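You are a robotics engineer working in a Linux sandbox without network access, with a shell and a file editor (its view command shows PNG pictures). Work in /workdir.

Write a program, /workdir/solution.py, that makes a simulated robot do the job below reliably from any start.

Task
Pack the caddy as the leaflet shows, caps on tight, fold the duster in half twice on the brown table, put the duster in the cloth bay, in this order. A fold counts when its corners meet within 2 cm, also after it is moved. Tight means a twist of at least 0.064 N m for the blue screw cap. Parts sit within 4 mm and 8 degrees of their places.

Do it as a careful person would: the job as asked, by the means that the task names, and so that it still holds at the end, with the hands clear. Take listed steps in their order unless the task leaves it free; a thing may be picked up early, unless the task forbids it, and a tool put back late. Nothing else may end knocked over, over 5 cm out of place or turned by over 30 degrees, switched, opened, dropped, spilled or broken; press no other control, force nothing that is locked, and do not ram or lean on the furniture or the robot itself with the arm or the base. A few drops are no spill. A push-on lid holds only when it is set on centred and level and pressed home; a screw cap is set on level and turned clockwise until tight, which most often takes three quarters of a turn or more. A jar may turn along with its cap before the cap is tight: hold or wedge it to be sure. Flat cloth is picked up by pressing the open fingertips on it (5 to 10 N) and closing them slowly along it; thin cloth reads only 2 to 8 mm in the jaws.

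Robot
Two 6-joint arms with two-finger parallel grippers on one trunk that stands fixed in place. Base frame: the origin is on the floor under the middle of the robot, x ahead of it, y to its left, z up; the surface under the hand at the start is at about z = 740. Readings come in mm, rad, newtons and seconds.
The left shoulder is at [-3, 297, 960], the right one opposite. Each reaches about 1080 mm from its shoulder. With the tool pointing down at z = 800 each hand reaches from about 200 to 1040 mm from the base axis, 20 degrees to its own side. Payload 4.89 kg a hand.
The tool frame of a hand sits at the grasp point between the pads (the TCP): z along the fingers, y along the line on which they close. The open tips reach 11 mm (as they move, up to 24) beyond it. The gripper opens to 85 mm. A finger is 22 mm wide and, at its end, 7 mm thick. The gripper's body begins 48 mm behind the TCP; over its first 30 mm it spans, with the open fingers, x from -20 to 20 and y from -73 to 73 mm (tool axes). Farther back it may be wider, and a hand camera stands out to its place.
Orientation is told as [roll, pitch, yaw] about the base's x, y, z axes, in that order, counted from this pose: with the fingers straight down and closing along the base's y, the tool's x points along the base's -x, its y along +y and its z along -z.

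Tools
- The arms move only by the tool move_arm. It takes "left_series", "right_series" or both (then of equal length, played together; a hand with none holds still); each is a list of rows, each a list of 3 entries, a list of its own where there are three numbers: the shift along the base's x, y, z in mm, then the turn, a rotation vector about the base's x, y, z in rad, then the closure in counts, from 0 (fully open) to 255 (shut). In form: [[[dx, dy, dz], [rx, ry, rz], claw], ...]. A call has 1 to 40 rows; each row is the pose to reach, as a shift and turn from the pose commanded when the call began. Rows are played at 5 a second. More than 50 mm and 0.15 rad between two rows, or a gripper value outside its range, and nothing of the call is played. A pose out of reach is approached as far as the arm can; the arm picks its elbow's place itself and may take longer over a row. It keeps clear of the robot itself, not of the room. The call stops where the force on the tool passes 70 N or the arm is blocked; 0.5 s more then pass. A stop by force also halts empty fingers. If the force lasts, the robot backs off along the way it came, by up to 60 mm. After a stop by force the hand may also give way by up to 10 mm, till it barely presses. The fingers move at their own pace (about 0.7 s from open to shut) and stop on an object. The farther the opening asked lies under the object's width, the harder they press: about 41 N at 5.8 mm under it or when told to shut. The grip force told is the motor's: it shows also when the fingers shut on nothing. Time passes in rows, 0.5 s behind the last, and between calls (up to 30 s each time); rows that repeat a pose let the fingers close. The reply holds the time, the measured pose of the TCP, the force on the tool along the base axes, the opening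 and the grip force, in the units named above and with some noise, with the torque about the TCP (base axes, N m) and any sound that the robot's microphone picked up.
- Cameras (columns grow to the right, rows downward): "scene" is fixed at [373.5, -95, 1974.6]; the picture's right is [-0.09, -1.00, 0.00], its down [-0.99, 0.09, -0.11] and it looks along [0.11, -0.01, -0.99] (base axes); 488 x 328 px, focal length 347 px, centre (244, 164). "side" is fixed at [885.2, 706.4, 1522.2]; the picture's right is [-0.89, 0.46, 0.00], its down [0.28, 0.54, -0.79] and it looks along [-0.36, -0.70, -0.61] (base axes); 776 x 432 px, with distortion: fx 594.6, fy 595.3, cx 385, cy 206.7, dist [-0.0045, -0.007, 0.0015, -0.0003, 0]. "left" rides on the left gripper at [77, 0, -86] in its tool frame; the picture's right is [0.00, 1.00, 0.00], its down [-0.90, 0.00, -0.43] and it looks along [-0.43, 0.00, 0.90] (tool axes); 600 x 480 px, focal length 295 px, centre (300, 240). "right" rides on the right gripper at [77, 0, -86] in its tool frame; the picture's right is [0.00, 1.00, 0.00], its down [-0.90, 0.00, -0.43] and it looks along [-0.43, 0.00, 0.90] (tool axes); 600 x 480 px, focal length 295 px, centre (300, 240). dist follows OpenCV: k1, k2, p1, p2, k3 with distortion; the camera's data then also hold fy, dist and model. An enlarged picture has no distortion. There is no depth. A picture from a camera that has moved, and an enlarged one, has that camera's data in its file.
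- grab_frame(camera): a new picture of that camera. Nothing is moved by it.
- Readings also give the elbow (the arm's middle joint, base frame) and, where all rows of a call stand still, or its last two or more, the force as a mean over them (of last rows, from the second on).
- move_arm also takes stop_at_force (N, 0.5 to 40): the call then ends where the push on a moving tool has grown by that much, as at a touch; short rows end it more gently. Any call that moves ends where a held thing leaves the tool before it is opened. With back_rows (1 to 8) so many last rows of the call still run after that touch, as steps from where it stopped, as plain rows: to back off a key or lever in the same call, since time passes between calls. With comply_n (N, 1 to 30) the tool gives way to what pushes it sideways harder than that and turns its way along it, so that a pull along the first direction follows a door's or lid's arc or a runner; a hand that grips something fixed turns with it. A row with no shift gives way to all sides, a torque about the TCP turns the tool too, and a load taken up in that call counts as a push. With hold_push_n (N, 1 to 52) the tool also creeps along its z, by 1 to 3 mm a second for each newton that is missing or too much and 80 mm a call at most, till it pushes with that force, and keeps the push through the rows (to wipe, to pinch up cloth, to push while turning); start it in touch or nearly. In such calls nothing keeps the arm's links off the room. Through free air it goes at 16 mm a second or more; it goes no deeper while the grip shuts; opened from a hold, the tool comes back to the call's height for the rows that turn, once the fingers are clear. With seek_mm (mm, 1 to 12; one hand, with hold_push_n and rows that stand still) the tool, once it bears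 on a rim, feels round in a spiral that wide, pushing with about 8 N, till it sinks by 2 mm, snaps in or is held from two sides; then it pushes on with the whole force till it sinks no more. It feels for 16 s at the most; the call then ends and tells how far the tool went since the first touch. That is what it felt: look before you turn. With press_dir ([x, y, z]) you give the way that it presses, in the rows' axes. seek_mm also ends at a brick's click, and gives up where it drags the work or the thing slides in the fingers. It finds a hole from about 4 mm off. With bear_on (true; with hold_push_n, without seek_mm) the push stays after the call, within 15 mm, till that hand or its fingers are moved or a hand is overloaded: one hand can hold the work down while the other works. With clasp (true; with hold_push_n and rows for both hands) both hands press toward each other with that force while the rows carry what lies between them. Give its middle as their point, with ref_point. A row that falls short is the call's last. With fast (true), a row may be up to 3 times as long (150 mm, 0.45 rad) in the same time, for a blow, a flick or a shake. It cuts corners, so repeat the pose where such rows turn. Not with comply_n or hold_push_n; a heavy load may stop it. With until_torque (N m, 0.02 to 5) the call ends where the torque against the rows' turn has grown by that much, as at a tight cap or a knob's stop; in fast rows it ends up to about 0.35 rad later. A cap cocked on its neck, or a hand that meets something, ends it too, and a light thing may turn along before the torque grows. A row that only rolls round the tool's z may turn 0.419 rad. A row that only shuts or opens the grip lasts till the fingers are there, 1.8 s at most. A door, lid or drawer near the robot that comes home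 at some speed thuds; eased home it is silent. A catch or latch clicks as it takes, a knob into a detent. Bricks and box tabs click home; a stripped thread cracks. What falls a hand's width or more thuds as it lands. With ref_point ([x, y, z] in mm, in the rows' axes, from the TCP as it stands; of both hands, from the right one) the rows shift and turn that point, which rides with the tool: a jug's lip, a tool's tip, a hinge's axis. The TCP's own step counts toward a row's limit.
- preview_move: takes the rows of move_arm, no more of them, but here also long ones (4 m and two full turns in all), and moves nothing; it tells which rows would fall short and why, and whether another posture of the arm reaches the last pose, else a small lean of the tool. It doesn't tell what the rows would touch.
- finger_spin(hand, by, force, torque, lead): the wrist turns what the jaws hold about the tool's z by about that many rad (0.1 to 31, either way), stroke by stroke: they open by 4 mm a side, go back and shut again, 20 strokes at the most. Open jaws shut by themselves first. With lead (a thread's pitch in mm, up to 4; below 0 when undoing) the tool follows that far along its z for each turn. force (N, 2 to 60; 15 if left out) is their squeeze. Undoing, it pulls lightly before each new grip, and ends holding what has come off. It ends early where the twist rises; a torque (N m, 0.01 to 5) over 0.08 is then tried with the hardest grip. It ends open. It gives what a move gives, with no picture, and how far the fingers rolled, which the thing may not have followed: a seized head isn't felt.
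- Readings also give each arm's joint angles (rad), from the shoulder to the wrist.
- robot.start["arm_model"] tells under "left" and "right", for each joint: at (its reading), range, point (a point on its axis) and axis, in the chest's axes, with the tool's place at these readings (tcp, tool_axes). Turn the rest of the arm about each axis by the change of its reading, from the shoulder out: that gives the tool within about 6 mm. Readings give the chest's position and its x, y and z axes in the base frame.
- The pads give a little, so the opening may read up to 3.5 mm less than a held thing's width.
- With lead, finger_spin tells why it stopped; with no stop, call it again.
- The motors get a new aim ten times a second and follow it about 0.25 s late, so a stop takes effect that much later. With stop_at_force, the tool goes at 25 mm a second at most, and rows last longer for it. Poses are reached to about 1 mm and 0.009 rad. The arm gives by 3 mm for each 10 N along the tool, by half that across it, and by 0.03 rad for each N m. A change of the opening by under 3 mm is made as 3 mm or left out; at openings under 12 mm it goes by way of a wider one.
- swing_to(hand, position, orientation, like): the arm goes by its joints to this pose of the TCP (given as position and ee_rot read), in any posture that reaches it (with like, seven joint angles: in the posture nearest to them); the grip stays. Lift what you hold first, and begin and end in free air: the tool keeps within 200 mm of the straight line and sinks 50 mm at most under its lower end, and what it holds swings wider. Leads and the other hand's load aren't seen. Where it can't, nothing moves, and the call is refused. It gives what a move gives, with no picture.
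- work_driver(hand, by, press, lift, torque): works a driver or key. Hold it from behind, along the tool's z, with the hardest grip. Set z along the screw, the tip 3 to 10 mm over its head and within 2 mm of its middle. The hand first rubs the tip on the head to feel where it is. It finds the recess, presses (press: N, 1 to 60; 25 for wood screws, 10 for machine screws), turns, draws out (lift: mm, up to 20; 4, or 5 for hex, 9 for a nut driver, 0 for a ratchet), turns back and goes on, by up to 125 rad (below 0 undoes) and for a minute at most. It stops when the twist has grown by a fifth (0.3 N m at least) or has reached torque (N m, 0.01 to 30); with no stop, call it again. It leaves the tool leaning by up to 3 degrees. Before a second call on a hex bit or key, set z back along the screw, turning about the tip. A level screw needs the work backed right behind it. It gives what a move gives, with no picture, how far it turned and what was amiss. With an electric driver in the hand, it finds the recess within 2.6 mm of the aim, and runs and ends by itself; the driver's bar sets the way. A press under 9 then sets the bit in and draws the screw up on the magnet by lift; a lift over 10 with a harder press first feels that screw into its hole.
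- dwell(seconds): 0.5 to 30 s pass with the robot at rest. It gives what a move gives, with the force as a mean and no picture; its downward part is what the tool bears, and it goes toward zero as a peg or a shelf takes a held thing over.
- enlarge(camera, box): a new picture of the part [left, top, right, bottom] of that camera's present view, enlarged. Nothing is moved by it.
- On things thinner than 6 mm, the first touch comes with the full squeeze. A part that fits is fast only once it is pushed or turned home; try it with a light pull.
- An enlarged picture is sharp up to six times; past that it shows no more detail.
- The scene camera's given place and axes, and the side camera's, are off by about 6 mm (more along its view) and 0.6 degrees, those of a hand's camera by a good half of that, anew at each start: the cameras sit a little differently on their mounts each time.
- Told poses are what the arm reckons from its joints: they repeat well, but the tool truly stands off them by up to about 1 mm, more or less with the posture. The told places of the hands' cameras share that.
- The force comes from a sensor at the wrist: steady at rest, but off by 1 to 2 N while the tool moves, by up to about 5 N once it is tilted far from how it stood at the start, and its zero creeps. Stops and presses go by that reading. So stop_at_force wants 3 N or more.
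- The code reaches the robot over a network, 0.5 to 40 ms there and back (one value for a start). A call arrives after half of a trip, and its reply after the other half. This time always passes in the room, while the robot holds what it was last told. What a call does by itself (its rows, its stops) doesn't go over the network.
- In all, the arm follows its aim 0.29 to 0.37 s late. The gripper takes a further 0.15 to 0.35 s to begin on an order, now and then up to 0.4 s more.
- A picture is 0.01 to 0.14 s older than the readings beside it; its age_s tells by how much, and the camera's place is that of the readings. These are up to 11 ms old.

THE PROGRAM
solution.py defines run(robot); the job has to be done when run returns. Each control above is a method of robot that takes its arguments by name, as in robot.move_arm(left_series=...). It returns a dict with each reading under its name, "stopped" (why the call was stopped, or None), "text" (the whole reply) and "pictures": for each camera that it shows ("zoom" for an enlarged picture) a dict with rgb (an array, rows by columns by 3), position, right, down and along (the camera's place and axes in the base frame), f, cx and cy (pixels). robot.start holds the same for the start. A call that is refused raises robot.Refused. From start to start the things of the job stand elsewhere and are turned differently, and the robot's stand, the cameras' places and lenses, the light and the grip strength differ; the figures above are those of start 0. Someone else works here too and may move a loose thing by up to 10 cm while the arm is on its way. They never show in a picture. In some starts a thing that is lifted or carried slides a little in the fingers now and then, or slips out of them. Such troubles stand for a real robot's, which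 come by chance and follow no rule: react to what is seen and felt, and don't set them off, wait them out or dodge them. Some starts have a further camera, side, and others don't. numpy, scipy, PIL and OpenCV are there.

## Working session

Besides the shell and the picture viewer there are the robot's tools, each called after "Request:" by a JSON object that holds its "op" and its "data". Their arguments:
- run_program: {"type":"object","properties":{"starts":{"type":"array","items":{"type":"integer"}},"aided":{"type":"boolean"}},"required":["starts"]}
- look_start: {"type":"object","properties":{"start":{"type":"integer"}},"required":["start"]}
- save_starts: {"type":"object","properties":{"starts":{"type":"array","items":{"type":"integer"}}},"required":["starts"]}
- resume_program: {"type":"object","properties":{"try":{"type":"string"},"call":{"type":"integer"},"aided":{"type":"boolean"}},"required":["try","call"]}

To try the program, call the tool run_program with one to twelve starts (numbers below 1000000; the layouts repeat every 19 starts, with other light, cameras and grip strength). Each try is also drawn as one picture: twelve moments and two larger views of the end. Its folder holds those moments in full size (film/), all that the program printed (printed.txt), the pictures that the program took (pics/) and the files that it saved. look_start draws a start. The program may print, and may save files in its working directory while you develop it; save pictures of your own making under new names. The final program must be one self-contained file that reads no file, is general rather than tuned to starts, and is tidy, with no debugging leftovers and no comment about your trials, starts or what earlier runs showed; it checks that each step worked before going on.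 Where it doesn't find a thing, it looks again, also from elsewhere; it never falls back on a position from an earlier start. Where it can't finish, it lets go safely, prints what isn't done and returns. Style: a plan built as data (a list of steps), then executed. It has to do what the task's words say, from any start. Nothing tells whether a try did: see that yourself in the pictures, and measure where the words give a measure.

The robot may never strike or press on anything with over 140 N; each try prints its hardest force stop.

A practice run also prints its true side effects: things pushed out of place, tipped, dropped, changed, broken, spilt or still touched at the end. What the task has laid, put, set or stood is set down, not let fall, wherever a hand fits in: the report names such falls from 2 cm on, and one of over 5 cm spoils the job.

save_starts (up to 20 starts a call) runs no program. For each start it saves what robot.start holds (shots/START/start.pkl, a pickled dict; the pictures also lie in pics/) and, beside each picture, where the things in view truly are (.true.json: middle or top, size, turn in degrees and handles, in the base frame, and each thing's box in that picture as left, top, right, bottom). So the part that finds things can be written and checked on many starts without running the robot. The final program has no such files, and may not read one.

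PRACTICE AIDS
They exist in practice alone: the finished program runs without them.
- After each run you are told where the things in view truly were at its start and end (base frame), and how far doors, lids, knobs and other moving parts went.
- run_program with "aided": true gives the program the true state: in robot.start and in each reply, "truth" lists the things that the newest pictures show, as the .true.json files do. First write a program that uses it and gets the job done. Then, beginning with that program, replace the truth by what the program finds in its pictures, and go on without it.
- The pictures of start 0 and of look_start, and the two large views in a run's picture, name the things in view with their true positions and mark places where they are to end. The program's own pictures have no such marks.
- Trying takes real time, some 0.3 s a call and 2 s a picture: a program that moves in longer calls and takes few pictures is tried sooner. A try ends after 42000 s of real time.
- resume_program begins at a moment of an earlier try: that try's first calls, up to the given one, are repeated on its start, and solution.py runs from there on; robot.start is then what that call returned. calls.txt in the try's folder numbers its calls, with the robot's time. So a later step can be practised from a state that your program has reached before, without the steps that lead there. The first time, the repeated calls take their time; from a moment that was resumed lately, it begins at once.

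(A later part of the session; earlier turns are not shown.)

```bash
cd /workdir && cat src/60_packing.py
```

```text
# ------------------------------------------------------------------------------------- packing

class Lost(Failed):
    """The part is no longer in the jaws."""


LEANS = (0, 10, -10, 20, -20, 29, -29, 37, -37, 45, -45)  # of the tool from a part's axis, in degrees
CROSS_LEANS = tuple(side * (90 + lean) for side in (1, -1) for lean in (0, 15, -15, 30, -30, 45))
MOST_LEAN = 50.0      # of the tool from the vertical
BITES = (18.0, 9.0)   # from the fingertips to where the pads bear
PAD_HALF_WIDTH = 11.0
RELEASE_GAP = 7.0     # the jaws open this much wider than the part to let go
TIGHT = 0.064         # N m at which the screw cap counts as tight
CAP_TOE = 7.0         # the fingertips grip the screw cap this far above its rim's place when it is home
STROKE_STEP = 0.12
MOST_TURNS = 5
TRIES = 4


def spins(pose):
    """A round part's pose, turned about its own axis in all the ways that keep its y level."""
    return [Pose(pose.p, pose.R @ turn(EZ * math.radians(a))) for a in range(0, 360, 10 if pose.axis[2] > 0.7 else 180)]


def snap_heard(reply):
    return any(line.startswith("heard") and "snap" in line for line in reply["text"].splitlines())


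def lean_of(tool):
    return degrees_between(tool.axis, -EZ)


class Packer(Station):
    """Takes the parts with the right hand and puts them where they belong."""

    def __init__(self, robot):
        super().__init__(robot)
        self.held = None          # name of the part in the jaws
        self.hold = None          # its pose in the tool frame
        self.held_opening = None  # what the opening read when it was gripped
        self.origin = None        # where it was taken from

    # ---- choosing a grip

    def grip(self, part, lean, at, bite, poses):
        """The tool's pose in the part's frame, and how long a line the pads touch.

        The pads bear on the part at height `at`, at most `bite` from their tips: less, where the
        fingers would touch the floor with the part at one of the poses.
        """
        sine, cosine = abs(math.sin(math.radians(lean))), math.cos(math.radians(lean))
        for pose in poses:
            if pose.axis[2] > 0.7:
                bite = min(bite, (at - part.toe - PAD_HALF_WIDTH * sine) / max(cosine, 0.01))
            else:
                local = self.caddy.into(pose.out(EZ * at))
                depth = min(13.0, local[2] - CADDY.floor(local) - 1.8)
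                bite = min(bite, (depth - PAD_HALF_WIDTH * abs(cosine)) / max(sine, 0.01))
        along = np.arange(-30.0, 30.0)
        touch = ((np.abs(along * sine) < PAD_HALF_WIDTH) & (bite + along * cosine > 0)
                 & (part.shape.radius_at(at + along) > part.width / 2 - 1))
        R = tool_axes(0, lean)
        return Pose(EZ * at - R[:, 2] * (finger_reach(part.width) - bite), R), float(touch.sum())

    def room_above(self, tools, opening, but):
        """The least clearance on the way straight down to each tool pose."""
        rises = (0, 20, 45, 80)
        room = self.clearance(self.right, [tool.raised(r) for tool in tools for r in rises], opening, but)
        return np.where([lean_of(tool) < MOST_LEAN for tool in tools], room.reshape(-1, len(rises)).min(axis=1), -99.0)

    def placement(self, name, hold, goal, near=None):
        """The best tool pose that brings a part, held so, to its goal, and the clearance there."""
        tools = [pose @ hold.inverse() for pose in spins(goal)]
        room = self.room_above(tools, self.parts[name].width + RELEASE_GAP, [name])
        roll = self.right.posture(np.array([t.p for t in tools]), np.array([t.R for t in tools]))[1]
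        away = [norm(rotvec(t.R @ near.R.T)) if near else 0.0 for t in tools]
        i = np.argmax(np.minimum(room, ROOMY) + 0.02 * np.minimum(room, 40) - 0.6 * np.array(away) - 0.4 * np.abs(roll))
        return tools[i], room[i]

    def choose_grip(self, name, start, goal, leans, least_room=0.0):
        """How to take a part from start so that it can be put at goal: (score, its pose, grip, opening), or None."""
        part, options = self.parts[name], []
        at = part.grip_at if max(start.axis[2], goal.axis[2]) > 0.7 else min(part.shape.height / 2, REST_MIDDLE)
        balls = gripper_balls(part.width)
        for lean, bite in itertools.product(leans, BITES):
            grip, touch = self.grip(part, lean, at, bite, (start, goal))
            poses = [pose for pose in spins(start) if lean_of(pose @ grip) < MOST_LEAN]
            if not poses or touch < 7 or (part.shape.distance(grip.out(balls[:, :3])) - balls[:, 3]).min() < 2.5:
                continue
            target, room_there = self.placement(name, grip.inverse(), goal)
            away = np.array([norm(rotvec((pose @ grip).R @ target.R.T)) for pose in poses])
            for gap in (20, 13, 8) if room_there > least_room else ():
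                opening = min(85.0, part.width + gap)
                room = np.minimum(self.room_above([pose @ grip for pose in poses], opening, [name]), room_there)
                score = (np.minimum(room, ROOMY) + 0.02 * np.minimum(room, 40) + 0.2 * gap + 0.15 * min(touch, 25)
                         - 0.04 * (lean_of(target) + lean_of(poses[0] @ grip)) - 0.4 * away + (lean <= 0))
                options += [(score[i], poses[i], grip, opening) for i in np.flatnonzero(room > least_room)]
        return max(options, key=lambda option: option[0], default=None)

    def stopovers(self, name):
        """Free places in the empty cloth bay for a part, standing if it stands now and lying if it lies."""
        part, bay = self.parts[name], self.caddy @ Pose(CADDY.BAY)
        if part.pose.axis[2] > 0.7:
            poses = [bay @ Pose(np.array([x, y, 0.0])) for y in (55, 0) for x in (-45, 15)]
        else:
            back, up = part.shape.height / 2 + 12, EZ * part.width / 2
            poses = [bay @ Pose(up - back * heading(a), frame_along(heading(a))) for a in (-135, 180, 135, 90, -90, -45)]
        return [pose for pose in poses if all(shape.distance(at.into(pose.out(part.shape.rings))).min() > 25
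                                              for shape, at in self.things([name]))]

    # ---- taking and carrying

    def notice_moves(self, trusted):
        """Look whether the loose parts are still in their places; find those that are not. Tells whether any moved.

        Those that turn up where they were join the set of trusted ones, which are not doubted again.
        """
        view = self.right.look()
        caddy_moved = not self.caddy_in_place(view, self.things())
        missed = {name: self.parts[name].pose for name in self.gone(view) if name not in trusted}
        if caddy_moved:
            self.find_caddy_again()
        for name in missed:
            self.parts[name].pose = None
        for name, pose in missed.items():
            self.find_again(name)
            if norm(self.parts[name].pose.p - pose.p) < 4:
                trusted.add(name)
        return caddy_moved or bool(missed)

    def take(self, name, goal, leans):
        """Grip a part so that it can be put at goal. Tells whether there was such a grip."""
        hand, part, trusted = self.right, self.parts[name], set()
        for _ in range(TRIES + 1):
            if part.pose is None:
                self.find_again(name)
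            choice = self.choose_grip(name, part.pose, goal, leans)
            if choice is None:
                return False
            _, part.pose, grip, opening = choice
            tool = part.pose @ grip
            rise = part.pose.out(part.shape.rings)[:, 2].max() + 18 - tool.out(finger_points(opening))[:, 2].min()
            self.travel(tool.raised(rise), opening, rest=3)
            if self.notice_moves(trusted):
                continue
            pose, score = self.refine(name, [hand.look_at(part.pose.out(part.shape.rings), 14)], part.pose, 12)
            shift, part.pose = norm(pose.p - part.pose.p), pose if score > 0.2 else None
            if part.pose is None or shift > 6:
                continue
            tool = pose @ grip
            hand.go(tool.raised(rise - 8), step=12)
            if hand.creep(tool.p - hand.pose.p, 5.0, 5) or hand.go(tool, rest=1):
                hand.go(tool.raised(rise))
                continue
            hand.set_opening(part.width - part.squeeze, 5)
            if not -part.give < hand.opening - part.width < 2.5:
                hand.set_opening(opening)
                hand.go(tool.raised(rise))
                continue
            self.held, self.held_opening, self.origin, part.pose = name, hand.opening, pose, None
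            self.note_hold(hand.pose.inverse() @ pose, 0.0)
            return True
        part.pose = None
        raise Failed(f"the {name} could not be gripped")

    def note_hold(self, hold, play):
        """Keep how the part sits in the jaws, which draw it to their middle but for some play."""
        axis = unit(hold.axis * (1, 0, 1))
        self.hold = Pose(np.clip(hold.p, (-np.inf, -play, -np.inf), (np.inf, play, np.inf)), np.c_[np.cross(EY, axis), EY, axis])

    def look_at_held(self, *more):
        points = (self.right.pose @ self.hold).out(self.parts[self.held].shape.rings)
        return self.right.look_at(np.vstack([points, *more]), 14)

    def look_again_at_hold(self, view):
        """Follow the held part if a picture shows clearly that it has slid down in the fingers, or tipped."""
        hand, part = self.right, self.parts[self.held]
        pose, across = hand.pose @ self.hold, hand.pose.R[:, 1]
        shape = Squeezed(part.shape, min(1.0, (hand.opening + 0.7) / part.width))
        pads = pose.out(EZ * pose.into(hand.pose.out(EZ * (finger_reach(hand.opening) - 12)))[2])
        #          what the fit has to gain, its freedoms
        guesses = [(0.0, [slide(EZ, 0, 0.3), tip(across, 0, 0.3)]), (0.04, [slide(EZ, 20, 6), tip(across, 0, 0.5)])]
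        if part.stands:  # a slender part looks much the same when it tips toward the camera
            guesses.append((0.25, [slide(EZ, 14, 6), tip(across, 12, 4)]))
        fits = [(fit([view], shape, pose, [slide(across, 0, 0.5), *freedoms], self.screens(pose), pads), gain)
                for gain, freedoms in guesses]
        pose, quality = max(fits, key=lambda f: f[0][1] - f[1])[0]
        if quality > 0.4:
            self.note_hold(hand.pose.inverse() @ pose, 1.0)

    def check_hold(self, stopped=None):
        if self.right.opening < self.held_opening - 3.2 or "left the tool" in (stopped or ""):
            raise Lost(f"the {self.held} slipped out of the jaws")
        if stopped:
            raise Failed(f"the hand was stopped with the {self.held}: {stopped}")

    def carry(self, goal):
        """Bring the held part to a pose."""
        hand, part = self.right, self.parts[self.held]
        tool, room = self.placement(self.held, self.hold, goal, near=hand.pose)
        if room < -3:
            raise Failed(f"there is no room for the hand with the {self.held}")
        load = self.hold.out(part.shape.rings)
        lowest = (hand.pose.out(load)[:, 2].min(), tool.out(load)[:, 2].min())
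        corners = self.route(hand, tool, hand.opening, load=load, least_rise=max(0.0, self.table_z + 45 - max(lowest)))
        self.check_hold(hand.go(*corners, rest=3))

    def move_held(self, pose, **options):
        """Take the held part straight to a pose near by, whatever its spin there."""
        now = self.right.pose @ self.hold
        goal = Pose(pose.p, swing(now.axis, pose.axis) @ now.R)
        self.check_hold(self.right.go(goal @ self.hold.inverse(), **options))

    def above(self, goal):
        """How far the held part's foot is above a goal."""
        return float((self.right.pose @ self.hold).p[2] - goal.p[2])

    def let_go(self, pose):
        """Open the jaws, with the part resting at pose, and rise clear of it."""
        hand, part = self.right, self.parts[self.held]
        part.pose, self.held = pose, None
        hand.ease()
        hand.set_opening(part.width + RELEASE_GAP, 5)
        top = pose.out(part.shape.rings)[:, 2].max()
        hand.go(hand.pose.raised(top + 18 - hand.pose.out(finger_points(hand.opening))[:, 2].min()), rest=2, step=25)

    def set_down(self, goal):
        """Put the held part down on whatever is under it."""
        self.carry(goal.raised(20))
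        self.look_again_at_hold(self.look_at_held())
        self.move_held(goal.raised(12), step=10)
        self.right.creep(-18 * EZ, 1.5, 3)
        self.let_go(goal)

    def move_to_stopover(self, name, suits):
        """Put a part down at a stopover that suits the next grip."""
        leans = LEANS if self.parts[name].pose.axis[2] > 0.7 else CROSS_LEANS
        for stopover in self.stopovers(name):
            if suits(stopover) and self.take(name, stopover, leans):
                return self.set_down(stopover)
        raise Failed(f"the hand cannot get at the {name}")

    def take_for(self, name, goal, leans=LEANS):
        """Grip a part for a goal, by way of a stopover if the hand cannot get at it as it is."""
        if not self.take(name, goal, leans):
            self.move_to_stopover(name, lambda pose: self.choose_grip(name, pose, goal, leans, 2.0))
            if not self.take(name, goal, leans):
                raise Failed(f"the hand cannot get at the {name}")

    # ---- the steps

    def seat_pose(self, seat):
        x, y, _, _, floor = CADDY.SEATS[seat]
        return self.caddy @ Pose(np.array([x, y, floor]))

    def make_room(self, seats):
        """Take caps out of corners that the hand could not get into once the containers stand in their seats."""
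        caps = [name for name in self.parts if "cap" in name and not self.parts[name].packed]
        loose = {name: self.parts[name].pose for name in seats}
        for name, seat in seats.items():
            self.parts[name].pose = self.seat_pose(seat)
        shut_in = [name for name in caps if not self.choose_grip(name, self.parts[name].pose, self.stopovers(name)[0], LEANS, 5.0)]
        for name, pose in loose.items():
            self.parts[name].pose = pose
        for name in shut_in:
            self.move_to_stopover(name, lambda pose: True)

    def take_aim(self, target):
        """Measure the held part and the caddy near a target in one picture. Gives the picture."""
        view = self.look_at_held(circle(target, 45, 8)[0])
        self.look_again_at_hold(view)
        others = self.things() + [(self.parts[self.held].shape, self.right.pose @ self.hold)]
        pose, quality = fit([view], CADDY, self.caddy, [slide(EX, 5), slide(EY, 5), tip(EZ, 0, 0.1)], others, target)
        if quality > 0.5:
            self.follow_caddy(pose)
        elif not self.caddy_in_place(self.right.look(), others):
            raise Failed("the caddy has been moved")
        return view

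    def lower_onto(self, goal):
        """Bring the held part over a goal and lower it until it touches."""
        self.move_held(goal.raised(self.above(goal)), step=6, rest=1)
        self.right.creep(-EZ * (self.above(goal) + 6), 2.0, 4)
        self.check_hold()

    def seat(self, name, seat):
        """Stand a part in its pocket or socket."""
        hand, part = self.right, self.parts[name]
        depth = CADDY.SEATS[seat][3] - CADDY.SEATS[seat][4]
        if part.pose is not None and norm(part.pose.p - self.seat_pose(seat).p) < 3 and self.confirm(name):
            return
        self.take_for(name, self.seat_pose(seat))
        for miss in (0, 0, 4, -4):  # pictures tell least about the part's distance from the camera
            self.carry(self.seat_pose(seat).raised(depth + 16))
            self.take_aim(self.seat_pose(seat).p + EZ * depth)
            goal = self.seat_pose(seat)
            self.lower_onto(goal.shifted(np.cross(hand.pose.R[:, 1], EZ) * miss))
            if self.above(goal) > depth - 6:
                hand.push(10, seek_mm=5)
            elif self.above(goal) > 2:
                hand.push(12)
            self.check_hold()
            if self.above(goal) < 11:  # short of the floor by a little only if it has slid in the fingers
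                self.let_go(goal)
                if not self.confirm(name):
                    raise Failed(f"the {name} does not sit right")
                return
            hand.ease()
            hand.go(hand.pose.raised(max(5.0, depth + 16 - self.above(goal))), step=12)
        raise Failed(f"the {name} does not go into its place")

    def confirm(self, name):
        """Check that a part sits where it was put: from where the hand is, and if need be from the side."""
        part = self.parts[name]
        freedoms = [slide(EX, 2, 1), slide(EY, 2, 1), slide(EZ, 8, 2)]
        for where in (None, (260, 0, -20), (260, 70, 25)):
            if where:
                self.travel(self.viewpoint(part.pose.out(EZ * part.shape.height / 2), *where))
            view = self.right.look_at(part.pose.out(part.shape.rings), 14)
            others = self.screens(part.pose, name)
            pose, quality = fit([view], part.shape, part.pose, freedoms, others)
            colour = colour_match([view], part.shape, pose.p[None], pose.R, others)[0][0]
            if quality > 0.35 and colour > 0.25 and norm(pose.p - part.pose.p) < 3.5:
                part.packed = True
                return True
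        part.pose = None
        return False

    def bring_cap(self, name, onto, height, leans):
        """Set a cap on its container, centred and level. Gives the pose that it has when it is home."""
        hand, body = self.right, self.parts[onto]
        self.take_for(name, body.pose.raised(height), leans)
        self.carry(body.pose.raised(body.shape.height + 14))
        view = self.take_aim(body.pose.out(EZ * height))
        others = self.screens(body.pose, onto) + [(self.parts[name].shape, hand.pose @ self.hold)]
        pose, quality = fit([view], body.shape, body.pose, [slide(EX, 2, 0.3), slide(EY, 2, 0.3)], others)
        goal = (pose if quality > 0.5 else body.pose).raised(height)
        self.lower_onto(goal)
        return goal

    def feel_top(self, point):
        """Set the shut fingertips lightly on a cap. Gives how far above a point they touch."""
        hand = self.right
        tips = hand.pose.out(finger_points(0))
        lowest = tips[tips[:, 2] < tips[:, 2].min() + 1.5].mean(axis=0)
        over = hand.pose.shifted(point - lowest)
        hand.go(over.raised(25), opening=0, rest=3, step=15)
        hand.go(over.raised(12), step=12)
        hand.creep(-17 * EZ, 1.2, 3.5)
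        return hand.pose.p[2] - over.p[2]

    def press_on(self, point):
        """Press on a cap with the shut fingertips. Tells whether its top is down at a point then."""
        hand = self.right
        proud = self.feel_top(point)
        level = hand.pose.p[2] - proud
        snapped = any(snap_heard(hand.push(force)) for force in (25, 38, 50))
        hand.ease()
        return snapped or hand.pose.p[2] < level + 1.8

    def lift_off(self):
        self.right.go(self.right.pose.raised(30), opening=60, rest=3)

    def push_cap(self, name, onto, height):
        """Set a cap on and press it home."""
        hand = self.right
        goal = self.bring_cap(name, onto, height, LEANS)
        snapped = snap_heard(hand.reply) or any(snap_heard(hand.push(force)) for force in (10, 21))
        self.let_go(goal)
        if not snapped:
            snapped = self.press_on(goal.out(EZ * self.parts[name].shape.height))
            self.lift_off()
        if not snapped or not self.confirm(name):
            self.parts[name].pose = None
            raise Failed(f"the {name} is not home")

    def stroke(self, axis, way):
        """Poses that turn the hand about an upright axis (way -1: clockwise) as far as the wrist and the room allow."""
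        hand = self.right
        poses = [hand.pose.turned(turn(EZ * way * STROKE_STEP * i), axis) for i in range(1, 45)]
        free = self.clearance(hand, poses, self.parts[self.held].width + 9, [self.held, "dropper bottle"]) > 1
        return poses[:max(int(np.argmin(np.r_[free, False])) - 3, 0)]

    def regrip_cap(self, goal):
        """Let go of the screw cap, turn back, and grip it again, well above the bottle's shoulder."""
        hand, cap = self.right, self.parts[self.held]
        hand.ease()
        hand.set_opening(cap.width + 9)
        hand.go(Pose(goal.p + EZ * (CAP_TOE + finger_reach(cap.width)), hand.pose.R), step=6)
        hand.follow(self.stroke(goal.p, 1))
        hand.set_opening(cap.width - cap.squeeze, 5)
        self.check_hold()

    def screw_cap(self, name, onto, height):
        """Screw a cap on, pressing down so that the bottle stays put, until the twist is well over TIGHT."""
        hand = self.right
        goal = self.bring_cap(name, onto, height, (0,))
        slack, turned, tight = hand.torque[2], 0.0, False
        try:
            while not tight and turned < MOST_TURNS * 2 * math.pi:
                stroke = self.stroke(goal.p, -1)
                stopped = hand.follow(stroke, hold_push_n=18, until_torque=1.5 * TIGHT)
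                turned += max(STROKE_STEP * len(stroke), 1.0)
                self.regrip_cap(goal)
                tight = (stopped or turned > MOST_TURNS * math.pi) and self.tighten(goal, slack)
        finally:
            self.let_go(goal)
        proud = self.feel_top(goal.out(EZ * self.parts[name].shape.height))
        self.lift_off()
        if not tight or proud > 2 or not self.confirm(name):
            raise Failed(f"the {name} is not home and tight")

    def tighten(self, goal, slack):
        """Turn on in small steps, pressing harder each time. Tells whether the twist has got high enough."""
        hand = self.right
        for force in (15, 19, 22, 22):
            hand.push(force, 4)
            hand.follow([hand.pose.turned(turn(-EZ * 0.02 * i), goal.p) for i in range(1, 6)], hold_push_n=force)
            if hand.pose.p[2] - finger_reach(hand.opening) < goal.p[2]:  # the fingers may bear on the bottle
                return False
            if hand.torque[2] - slack > 1.5 * TIGHT:
                return True
        return False

    def recover(self):
        """After a step has gone wrong: put down what is still held, and get the hand out of the way."""
        hand = self.right
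        hand.ease()
        if self.held:
            part, name = self.parts[self.held], self.held
            try:
                self.check_hold()
                hand.go(hand.pose.raised(25), step=12)
                self.set_down(self.origin)
            except Failed:
                self.held, self.parts[name].pose = None, None
                hand.set_opening(part.width + RELEASE_GAP)
        hand.go(hand.pose.raised(max(0.0, self.table_z + 190 - hand.pose.p[2])), step=20)
        if not self.caddy_in_place(self.look_from(*CADDY_VIEWS[0]), self.things()):
            self.find_caddy_again()
```

```bash
cd /workdir && cat src/70_duster.py
```

```text
# -------------------------------------------------------------------------------------- duster

SIDE = 323.0       # of the open duster
PRESS = 7.0        # of the fingertips on the cloth
OVERHANG = 18.0    # the duster's near edge is slid this far over the table's, so that a finger gets under its corners
HOOK_BITE = 25.0   # this much of a corner lies on the lower finger
CLOTH_FELT = 1.2   # jaws that are told to shut read more than this with cloth in them
LAY_TILT = 50.0    # of the tool, when it lays a corner down from the side
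HOOK = dict(over=22, H=70.0, h=14.0, release=36, sweep=10, x=42, y=-68,
            bias=4, short=(42, 55), lay=13, arc=100, slack=3, back=16, ease=9)


@dataclass
class Sheet:
    """The duster as seen from above: its outline on the table, and its four outermost corners."""
    view: View
    outline: np.ndarray
    near_left: np.ndarray
    near_right: np.ndarray
    far_right: np.ndarray
    far_left: np.ndarray

    @classmethod
    def of(cls, view, outline, table):
        yaw = (cv2.minAreaRect(table.into(outline)[:, :2].astype(np.float32))[2] + 45) % 90 - 45
        return cls(view, outline, *(outline[np.argmax(outline @ table.R @ heading(yaw + a))] for a in (135, -135, -45, 45)))

    @property
    def corners(self):
        return np.array([self.near_left, self.near_right, self.far_right, self.far_left])

    @property
    def middle(self):
        return self.corners.mean(axis=0)

    @property
    def ahead(self):
        return (self.far_left + self.far_right - self.near_left - self.near_right) / 2

    @property
    def leftward(self):
        return (self.far_left + self.near_left - self.far_right - self.near_right) / 2

    def measures(self, depth, width):
        """Whether it is about so deep and wide."""
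        return abs(norm(self.ahead) - depth) < 28 and abs(norm(self.leftward) - width) < 28

    def edge(self, point, outward):
        """Where a finger's track through a point leaves the cloth."""
        offsets = self.outline - point
        on_track = np.abs(offsets @ np.cross(EZ, outward)) < PAD_HALF_WIDTH
        return point + outward * (offsets[on_track] @ outward).max()

    def misfit(self, view):
        """The share of the outline at which a picture shows bare table inside it, or cloth outside it."""
        inward = 14 * unit(self.middle - self.outline)
        inside, outside = self.outline + inward, self.outline - inward
        seen = view.sees(inside) & view.sees(outside)
        wrong = view.shows("brown", inside) | view.shows("yellow", outside) & view.shows("yellow", outside + 25 * EZ)
        return wrong[seen].sum() / max(seen.sum(), 100)


def area_of(outline):
    return cv2.contourArea(outline[:, :2].astype(np.float32))


def play_together(hands, series, **options):
    reply = hands[0].robot.move_arm(**{hand.name + "_series": rows for hand, rows in zip(hands, series)}, **options)
    for hand in hands:
        hand.read(reply)
    return reply["stopped"]


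def together(hands, paths, **options):
    """Take one hand or both along paths of equal length, 40 poses at most."""
    stopped = play_together(hands, [hand.rows(path) for hand, path in zip(hands, paths)], **options)
    if stopped and "left the tool" in stopped:  # the cloth has dropped off a finger: go on from the nearest pose
        first = int(np.argmin([norm(pose.p - hands[0].pose.p) for pose in paths[0]]))
        stopped = play_together(hands, [hand.rows(path[first:]) for hand, path in zip(hands, paths)], **options)
    if stopped or any(norm((hand.pose.p - path[-1].p)[:2]) > 12 for hand, path in zip(hands, paths)):
        raise Failed(f"the hands did not get there: {stopped or 'out of reach'}")


def shift_together(hands, shift, step, rest=0):
    count = max(1, math.ceil(1.5 * norm(shift) / step))
    shares = np.r_[smooth(np.arange(1, count + 1) / count), np.ones(rest)]
    together(hands, [[hand.pose.shifted(s * shift) for s in shares] for hand in hands])


def camera_toward(direction):
    """Tool pointing down, with its camera on the side of a level direction."""
    return np.c_[direction, np.cross(-EZ, direction), -EZ]


def on_pad(point, R, opening):
    """The tool's pose with the tip of the pad of its lower finger at a point."""
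    return Pose(point - R @ (0, -math.copysign(opening / 2, R[2, 1]), finger_reach(opening)), R)


def fingertips(hand):
    return hand.pose.out(EZ * finger_reach(hand.opening))


def move_upper_fingers(hands, tips, tools, openings):
    """Take the jaws through their openings, keeping the lower pads where they are."""
    play_together(hands, [[hand.rows([on_pad(tip, R, max(w, 4))])[0][:2] + [hand.counts(w)] for w in widths]
                          for hand, tip, R, widths in zip(hands, tips, tools, openings)])
    for hand, widths in zip(hands, openings):
        hand.claw = hand.counts(widths[-1])


def check_cloth_held(hands):
    if min(hand.opening for hand in hands) < CLOTH_FELT:
        raise Failed("the duster is not in the jaws")


class Folder(Packer):
    """Folds the duster and lays it in the cloth bay.

    A pressed duster slides on the table with all its layers. So it is slid to where the hands can
    get at it: first square to the table, then twice with its loose corners over the front edge.
    """

    def __init__(self, robot):
        super().__init__(robot)
        self.hands = [self.left, self.right]
        self.duster_at = None  # where the duster's middle should be by now

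    @property
    def bay(self):
        return self.caddy @ Pose(CADDY.BAY)

    @property
    def lane(self):
        """The table's y at which both hands have the same room, kept clear of the caddy and of the table's end."""
        return float(np.clip(self.table.into((self.table.p[0] + self.front, 0, 0))[1], 360, self.far_end - 160))

    # ---- looking

    def duster_outline(self, view, height):
        """The outline of the largest yellow thing on the table in a picture, taken to be so high, or None."""
        mask = cv2.morphologyEx(view.mask("yellow").astype(np.uint8), cv2.MORPH_OPEN, np.ones((3, 3), np.uint8))
        mask = cv2.morphologyEx(mask, cv2.MORPH_CLOSE, np.ones((5, 5), np.uint8))
        outlines = [view.on_level(contour[:, 0] + 0.5, self.table_z + height) - EZ * height
                    for contour in cv2.findContours(mask, cv2.RETR_EXTERNAL, cv2.CHAIN_APPROX_NONE)[0]]
        return max((x for x in outlines if area_of(x) > 70 ** 2 and self.on_table(x.mean(axis=0), 0)), key=area_of, default=None)

    def spot_duster(self):
        """The duster's rough place from the camera overhead, or else the middle of the table's free part."""
        outline = self.duster_outline(View(self.robot.grab_frame(camera="scene")["pictures"]["scene"]), 1.0)
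        if outline is None:
            return self.table.out((self.front + 0.75 * SIDE, (CADDY.HALF_Y + self.far_end) / 2, 0))
        return (outline.min(axis=0) + outline.max(axis=0)) / 2

    def overlook(self, points):
        """Poses of the right hand, the nearest first, from which its camera sees all these points."""
        middle, poses = points.mean(axis=0), []
        for height, back, yaw, lean in itertools.product(range(260, 480, 30), range(-120, 121, 30), (0, 35, -35), (8, 20, -5)):
            R = self.table.R @ tool_axes(yaw, lean)
            pose = Pose(middle + EZ * height + back * unit(R[:, 0] * (1, 1, 0)), R)
            view = self.right.view_from(pose)
            if view.sees(points).all():
                poses.append((height + 0.8 * norm((view.eye - middle)[:2]) + abs(yaw), pose))
        poses = [pose for _, pose in sorted(poses, key=lambda option: option[0])]
        return [pose for pose, room in zip(poses, self.clearance(self.right, poses, 85.0)) if room > 15] if poses else []

    def find_duster(self, depth, width, height):
        """Measure the duster from above, expecting it to be so deep, wide and high. Looks again from elsewhere if need be."""
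        for margin in (35, 50, 70, 20, 5, 100):
            if self.duster_at is None:
                self.duster_at = self.spot_duster()
            u, v = depth / 2 + margin, width / 2 + margin
            ring = [(-u, -v, 0), (u, -v, 0), (u, v, 0), (-u, v, 0)]
            border = stack([line(a, b, 12) for a, b in zip(ring, ring[1:] + ring[:1])])[0]
            poses = self.overlook(Pose(self.duster_at, self.table.R).out(border))
            if not poses:
                continue
            self.travel(poses[0], opening=85, rest=3)
            view = self.right.look()
            outline = self.duster_outline(view, height)
            self.duster_at = None if outline is None else (outline.min(axis=0) + outline.max(axis=0)) / 2
            if outline is not None and view.sees(outline + 4 * unit(outline - self.duster_at) + EZ * height).all():
                return Sheet.of(view, outline, self.table)
        raise Failed("the duster was not found")

    def check_in_place(self, sheet):
        if sheet.misfit(self.right.look()) > 0.3:
            raise Failed("the duster has been moved")

    # ---- sliding

    def touch_down(self, sheet, grips, opening):
        """Press the fingertips on the cloth. The grips are (hand, the point between its tips, tool axes)."""
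        hands = [hand for hand, _, _ in grips]
        for hand, point, R in reversed(grips):
            self.travel(Pose(point - R[:, 2] * finger_reach(opening) + EZ * 76, R), opening, hand, rest=0)
        self.check_in_place(sheet)
        shift_together(hands, -70 * EZ, 25, rest=2)
        for _ in range(3):
            together(hands, [[hand.pose] * 6 for hand in hands], hold_push_n=PRESS, press_dir=[0, 0, -1])
            if min(hand.force[2] for hand in hands) > PRESS - 2:
                break
        return hands

    def two_grips(self, middle, reach):
        """Grips for both hands, so far to either side of a point: the left hand's is the way of reach."""
        return [(hand, middle + side * reach, camera_toward(side * unit(reach))) for hand, side in zip(self.hands, (1, -1))]

    def corner_grip(self, sheet, corner):
        """A grip for the right hand's open jaws, on the diagonal from a corner of the twice folded duster."""
        inward = unit(sheet.middle - corner)
        return [(self.right, corner + 95 * inward + 8 * EZ, camera_toward(np.cross(EZ, inward)))]

    def slide(self, sheet, grips, angle, shift):
        """Press on the cloth, turn it about its middle and shift it, never letting it hang far over the edge."""
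        hands = self.touch_down(sheet, grips, 85.0 if len(grips) == 1 else 0.0)
        count, paths = min(39, math.ceil((norm(shift) + 130 * abs(angle)) / 7) + 2), [[] for _ in hands]
        for share in np.r_[smooth(np.arange(1, count + 1) / count), 1]:
            spin = turn(EZ * angle * share)
            nearest = self.table.into((sheet.corners - sheet.middle) @ spin.T + sheet.middle + share * shift)[:, 0].min()
            aside = self.table.R[:, 0] * max(0.0, self.front - OVERHANG - 4 - nearest)
            for hand, path in zip(hands, paths):
                path.append(hand.pose.turned(spin, sheet.middle).shifted(share * shift + aside))
        together(hands, paths, hold_push_n=PRESS)
        shift_together(hands, 90 * EZ, 25)
        self.duster_at = sheet.middle + shift
        if self.left in hands:
            self.park_left()

    def slide_to_front(self, sheet, grips, edge, overhang, lane):
        """Slide the duster until an edge (its left end first) runs along the table's front edge, its middle at y = lane."""
        if CADDY.floor(self.caddy.into(sheet.middle)) > 0:
            raise Failed("the duster lies on the caddy")
        along = self.table.R.T @ (edge[0] - edge[1])
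        angle, goal = math.atan2(along[0], along[1]), self.table.out((self.front - overhang, lane, 0))
        self.slide(sheet, grips, angle, goal - turn(EZ * angle) @ (np.mean(edge, axis=0) - sheet.middle) - sheet.middle)

    def line_up(self, size, grips_for, overhang, lane, tolerances):
        """Slide the duster until its two near corners overhang as asked, within tolerances. Gives it as seen then."""
        for slack in (1, 1, 1.3, 1.6, 2):
            sheet = self.find_duster(*size)
            if not sheet.measures(*size[:2]):
                raise Failed("the duster does not lie as it should")
            near = self.table.into(sheet.corners[:2])
            if (np.abs(self.front - near[:, 0] - overhang) < slack * np.array(tolerances)).all() and abs(near[:, 1].mean() - lane) < 25:
                return sheet
            self.slide_to_front(sheet, grips_for(sheet), sheet.corners[:2], overhang, lane)
        raise Failed("the duster could not be lined up with the table's edge")

    # ---- the first fold

    def measure_table_end(self):
        sheet = self.find_duster(SIDE + 30, SIDE + 30, 1.0)
        self.far_end = self.table_edge([sheet.view], self.front + np.arange(20.0, 400, 8), np.arange(200.0, 800, 2), 1)

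    def pinch(self, sheet, edges, way):
        """Pinch up the cloth at two points of its edge. The inner finger stays put while the outer one pushes the hem in."""
        opening, outside, across = 36.0, 3.0, np.cross(way, EZ)
        self.touch_down(sheet, [(hand, edge + way * (opening / 2 - outside), camera_toward(side * across))
                                for hand, edge, side in zip(self.hands, edges, (1, -1))], opening)
        claws = np.r_[np.linspace(self.left.claw, 255, 9)[1:], 255, 255]
        rows = [[(way * min(i / 7, 1) * (opening / 2 + 1)).tolist(), [0, 0, 0], int(claw)] for i, claw in enumerate(claws)]
        play_together(self.hands, [rows, rows], hold_push_n=PRESS, press_dir=[0, 0, -1])
        self.left.claw = self.right.claw = 255
        check_cloth_held(self.hands)

    def first_fold(self):
        """Fold the far half onto the near half."""
        hands, inset, height = self.hands, 62.0, 16.0
        sheet = self.line_up((SIDE, SIDE, 1.0), lambda s: self.two_grips(s.middle - 0.42 * s.ahead, 0.33 * s.leftward),
                             -8, self.far_end - SIDE / 2 - 28, (12, 12))
        across = unit(sheet.far_left - sheet.far_right)
        way = np.cross(EZ, across)
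        edges = [sheet.edge(point, -way) for point in (sheet.far_left - inset * across, sheet.far_right + inset * across)]
        places = [sheet.edge(point - HOOK["bias"] * across, way)
                  for point in (sheet.near_left - inset * across, sheet.near_right + inset * across)]
        self.pinch(sheet, edges, way)
        paths = []
        for hand, place, short in zip(hands, places, HOOK["short"]):
            shift = place - way * short + EZ * height - fingertips(hand)
            paths.append([hand.pose.shifted(shift * smooth(t) + EZ * 100 * math.sin(math.pi * t) ** 0.9)
                          for t in np.linspace(0, 1, 24)[1:]])
        together(hands, paths)
        self.left.claw = self.right.claw = Hand.counts(16)
        shift_together(hands, 0 * EZ, 1, rest=4)
        shift_together(hands, 45 * way, 7, rest=1)
        shift_together(hands, 90 * EZ, 35)
        self.duster_at = sheet.middle - sheet.ahead / 4
        self.park_left()
        if not self.find_duster(SIDE / 2, SIDE, 4).measures(SIDE / 2, SIDE):
            raise Failed("the first fold did not come out right")

    # ---- the second fold

    def turn_strip(self):
        """Slide the once folded duster round, so that its left end overhangs the table's front edge."""
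        sheet = self.find_duster(SIDE / 2, SIDE, 4)
        if norm(sheet.leftward) > norm(sheet.ahead):
            grips = self.two_grips(sheet.middle, 0.37 * sheet.leftward)
            self.slide_to_front(sheet, grips, (sheet.far_left, sheet.near_left), OVERHANG, self.lane)

    def hook_poses(self, hand, hem, rolls, suits):
        """Tool axes, opening, and the way of the lower fingertip under a near corner, from the hand's own side."""
        options, inward = [], hand.inward
        for tilt, yaw, lean in itertools.product(range(30, 51, 5), (-20, -10, 0, 5, 10), (0, 5, 10, 15, 25)):
            R, depth = self.table.R @ tool_axes(inward * yaw, lean, inward * tilt), HOOK_BITE * math.cos(math.radians(tilt))
            opening = min(85.0, (depth + HOOK["over"]) / abs(R[2, 1]))
            tool, fingers = on_pad(np.zeros(3), self.table.R.T @ R, opening), finger_points(opening)
            balls = np.vstack([np.c_[fingers, np.zeros(len(fingers))], gripper_balls(opening)])
            for out in range(10, 22):
                if (box_distance(tool.out(balls[:, :3]), (out, -999, -999), (999, 999, depth)) - balls[:, 3]).min() > 1.5:
                    under = HOOK_BITE * math.sin(math.radians(tilt)) + 2
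                    tips = self.table.out([(self.front - out, hem + inward * v, z) for v, z in (
                        (-18, 50), (-18, -depth), (under, -depth), (HOOK_BITE + 2, 1.5 + 0.2 * lean))])
                    options.append((tilt - 2 * out - 1.5 * lean - 0.6 * abs(yaw), R, opening, tips))
                    break
        for (_, R, opening, tips), roll in itertools.product(sorted(options, key=lambda option: -option[0]), rolls):
            R = R @ turn(EZ * inward * math.radians(roll))
            poses = [on_pad(tip, R, opening) for tip in tips] + [on_pad(tips[-1], R, 4)]
            if hand.posture(np.array([pose.p for pose in poses]), np.array([R] * len(poses)))[2].all() and suits(hand, tips[-1], R):
                return R, opening, tips
        raise Failed("the hand cannot get under the duster")

    def hook(self, hands, sheet, rolls=(0,), suits=lambda hand, tip, R: True):
        """Put one finger of each hand under the overhanging corner on its side, and shut the other finger on it."""
        outline = self.table.into(sheet.outline)
        hems = [hand.inward * (hand.inward * outline[outline[:, 0] < self.front + 5, 1]).min() for hand in hands]
        tools, openings, ways = zip(*(self.hook_poses(hand, hem, rolls, suits) for hand, hem in zip(hands, hems)))
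        for hand, R, opening, tips in reversed(list(zip(hands, tools, openings, ways))):
            self.travel(on_pad(tips[0], R, opening), opening, hand, rest=0)
            hand.go(on_pad(tips[1], R, opening).raised(self.table_z + 8 - tips[1][2]), step=20)
            if hand.creep(on_pad(tips[1], R, opening).p - hand.pose.p, 4, 8):
                self.front -= 3
                raise Failed("a finger has met the table's edge")
        shares = np.r_[np.linspace(1, 2, 8), np.linspace(2, 3, 7)[1:], 3]
        together(hands, [[on_pad(np.array([np.interp(s, range(4), c) for c in tips.T]), R, opening) for s in shares]
                         for R, opening, tips in zip(tools, openings, ways)])
        move_upper_fingers(hands, [tips[-1] for tips in ways], tools, [np.r_[np.linspace(w, 0, 9)[1:], 0, 0] for w in openings])
        check_cloth_held(hands)

    def roll_over(self, hand, start, R, goal):
        """Poses that carry a corner, held from the side, in an arc to its place, turning it upside down."""
        ahead, roll = self.table.R[:, 0], hand.inward * math.pi * EZ
        mirrored = (np.eye(3) - 2 * np.outer(ahead, ahead)) @ R @ np.diag([1, -1, 1])
        closing = self.table.R @ tool_axes(0, 0, hand.inward * LAY_TILT)[:, 1]
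        last = swing(mirrored[:, 1], np.sign(mirrored[:, 1] @ closing) * closing) @ mirrored
        rest, bulge = rotvec(last @ (R @ turn(roll)).T), EZ * HOOK["arc"] + hand.inward * HOOK["slack"] * self.table.R[:, 1]
        return [on_pad(start + (goal - start) * smooth(t) + bulge * math.sin(math.pi * t) ** 0.9,
                       turn(t * rest) @ R @ turn(t * roll), 0) for t in np.linspace(0, 1, 33)[1:]]

    def second_fold(self):
        """Fold the near half of the strip onto the far half, holding its end from both sides."""
        hands, (ahead, left, _) = self.hands, self.table.R.T
        sheet = self.line_up((SIDE, SIDE / 2, 4), lambda s: self.two_grips(s.middle, -0.37 * s.ahead), OVERHANG, self.lane, (3.5, 3.5))
        ends = {self.left: (sheet.near_left, sheet.far_left), self.right: (sheet.near_right, sheet.far_right)}

        def place(hand, tip):
            near, far = ends[hand]
            offset = (tip - near) * (1, 1, 0)
            return far + offset - ahead * (2 * offset @ ahead + HOOK["back"]) + EZ * HOOK["lay"]

        def suits(hand, tip, R):
            return self.clearance(hand, self.roll_over(hand, tip, R, place(hand, tip)), 4.0).min() > 4

        self.hook(hands, sheet, (-180, 0, -170, -160), suits)
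        goals = [place(hand, fingertips(hand)) for hand in hands]
        goals[0] = goals[1] + unit(goals[0] - goals[1]) * (norm(fingertips(self.left) - fingertips(self.right)) - HOOK["ease"])
        paths = [self.roll_over(hand, fingertips(hand), hand.pose.R, goal) for hand, goal in zip(hands, goals)]
        together(hands, [path[:25] for path in paths])
        together(hands, [path[25:] + path[-1:] for path in paths])
        tools = [path[-1].R for path in paths]
        move_upper_fingers(hands, goals, tools, [(8, 14, 20, 20, 20)] * 2)
        together(hands, [[on_pad(goal + s * (8 * EZ - 45 * hand.inward * left), R, 20) for s in np.linspace(0, 1, 9)[1:]]
                         for hand, goal, R in zip(hands, goals, tools)])
        shift_together(hands, 90 * EZ, 35)
        self.duster_at = sheet.middle + sheet.ahead / 4
        self.park_left()
        if not self.find_duster(SIDE / 2, SIDE / 2, 4).measures(SIDE / 2, SIDE / 2):
            raise Failed("the second fold did not come out right")

    # ---- into the bay

    def turn_square(self):
        """Slide the folded duster round, so that its loose corners overhang the table's front edge."""
        sheet = self.find_duster(SIDE / 2, SIDE / 2, 4)
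        edge = (sheet.near_right, sheet.far_right)
        self.slide_to_front(sheet, self.corner_grip(sheet, sheet.far_right), edge, OVERHANG, self.lane + 40)

    def tow(self):
        """Draw the duster by its held corners along the bay's diagonal, into the bay's far right corner."""
        hand, bay = self.right, self.bay
        start, end = hand.pose.out(EZ * finger_reach(0)), bay.out((HOOK["x"], HOOK["y"], HOOK["h"]))
        controls = np.array([start, bay.out((self.table.into(start)[0] + 10, 75, 0)), end - bay.R @ (160, -160, 0), end])
        t = np.linspace(0, 1, 400)[:, None]
        curve = sum(math.comb(3, i) * t ** i * (1 - t) ** (3 - i) * point for i, point in enumerate(controls))
        along = np.r_[0, np.cumsum(np.linalg.norm(np.diff(curve, axis=0), axis=1))]
        curve[:, 2] = np.interp(along, (0, 70, along[-1] - 90, along[-1]), (start[2], *[self.table_z + HOOK["H"]] * 2, end[2]))
        ends = [bay.R @ tool_axes(yaw, -lean) for lean in range(0, 36, 5) for yaw in (90, 75, 60)]
        room = self.clearance(hand, [on_pad(end, R, 0) for R in ends], 0.0)
        last, poses = ends[int(np.argmax(np.minimum(room, 8)))], []
        for s in smooth(np.linspace(0, 1, 65)[1:]) * along[-1]:
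            upright = turn(smooth(min(s / 100, 1)) * rotvec(self.table.R @ DOWN @ hand.pose.R.T)) @ hand.pose.R
            R = turn(smooth(np.clip((s - 40) / (0.6 * along[-1]), 0, 1)) * rotvec(last @ DOWN.T @ self.table.R.T)) @ upright
            poses.append(on_pad(curve[np.searchsorted(along, s - 1e-6)], R, 0))
        together([hand], [poses[:40]])
        together([hand], [poses[40:] + poses[-1:]])

    def stow_duster(self):
        """Take the duster by its four corners, and lay it in the cloth bay."""
        hand = self.right
        if not self.caddy_in_place(self.look_from(*CADDY_VIEWS[0]), self.things()):
            self.find_caddy_again()
        self.hook([hand], self.line_up((SIDE / 2, SIDE / 2, 4), lambda s: self.corner_grip(s, s.near_right),
                                       OVERHANG, self.lane + 40, (15, 3.5)))
        self.tow()
        hand.set_opening(HOOK["release"])
        hand.go(hand.pose.shifted(self.bay.R @ (HOOK["sweep"], 0, 25)), step=6)
        hand.go(hand.pose.raised(130))
        self.duster_at = self.bay.p

    def settle_duster(self):
        """Slide the duster to the middle of the bay, if it reaches onto the rim."""
        for _ in range(3):
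            sheet = self.find_duster(SIDE / 2, SIDE / 2, 10)
            outline = self.bay.into(sheet.outline) * (1, 1, 0)
            if np.abs(outline).max() < 104:
                return
            if CADDY.floor(self.caddy.into(sheet.middle)) == 0:
                break
            shift = self.bay.R @ (outline.min(axis=0) + outline.max(axis=0)) / -2
            self.slide(sheet, [(self.right, sheet.middle + 14 * EZ, self.bay.R @ DOWN)], 0.0, shift)
        raise Failed("the duster does not lie within the bay")

    def recover(self):
        """After a step has gone wrong: let go of the cloth, or put down the part that is held, and get clear."""
        if self.table is None:
            return
        if not self.held:
            for hand in self.hands:
                hand.set_opening(max(hand.opening, 20.0))
            self.park_left()
        super().recover()
```

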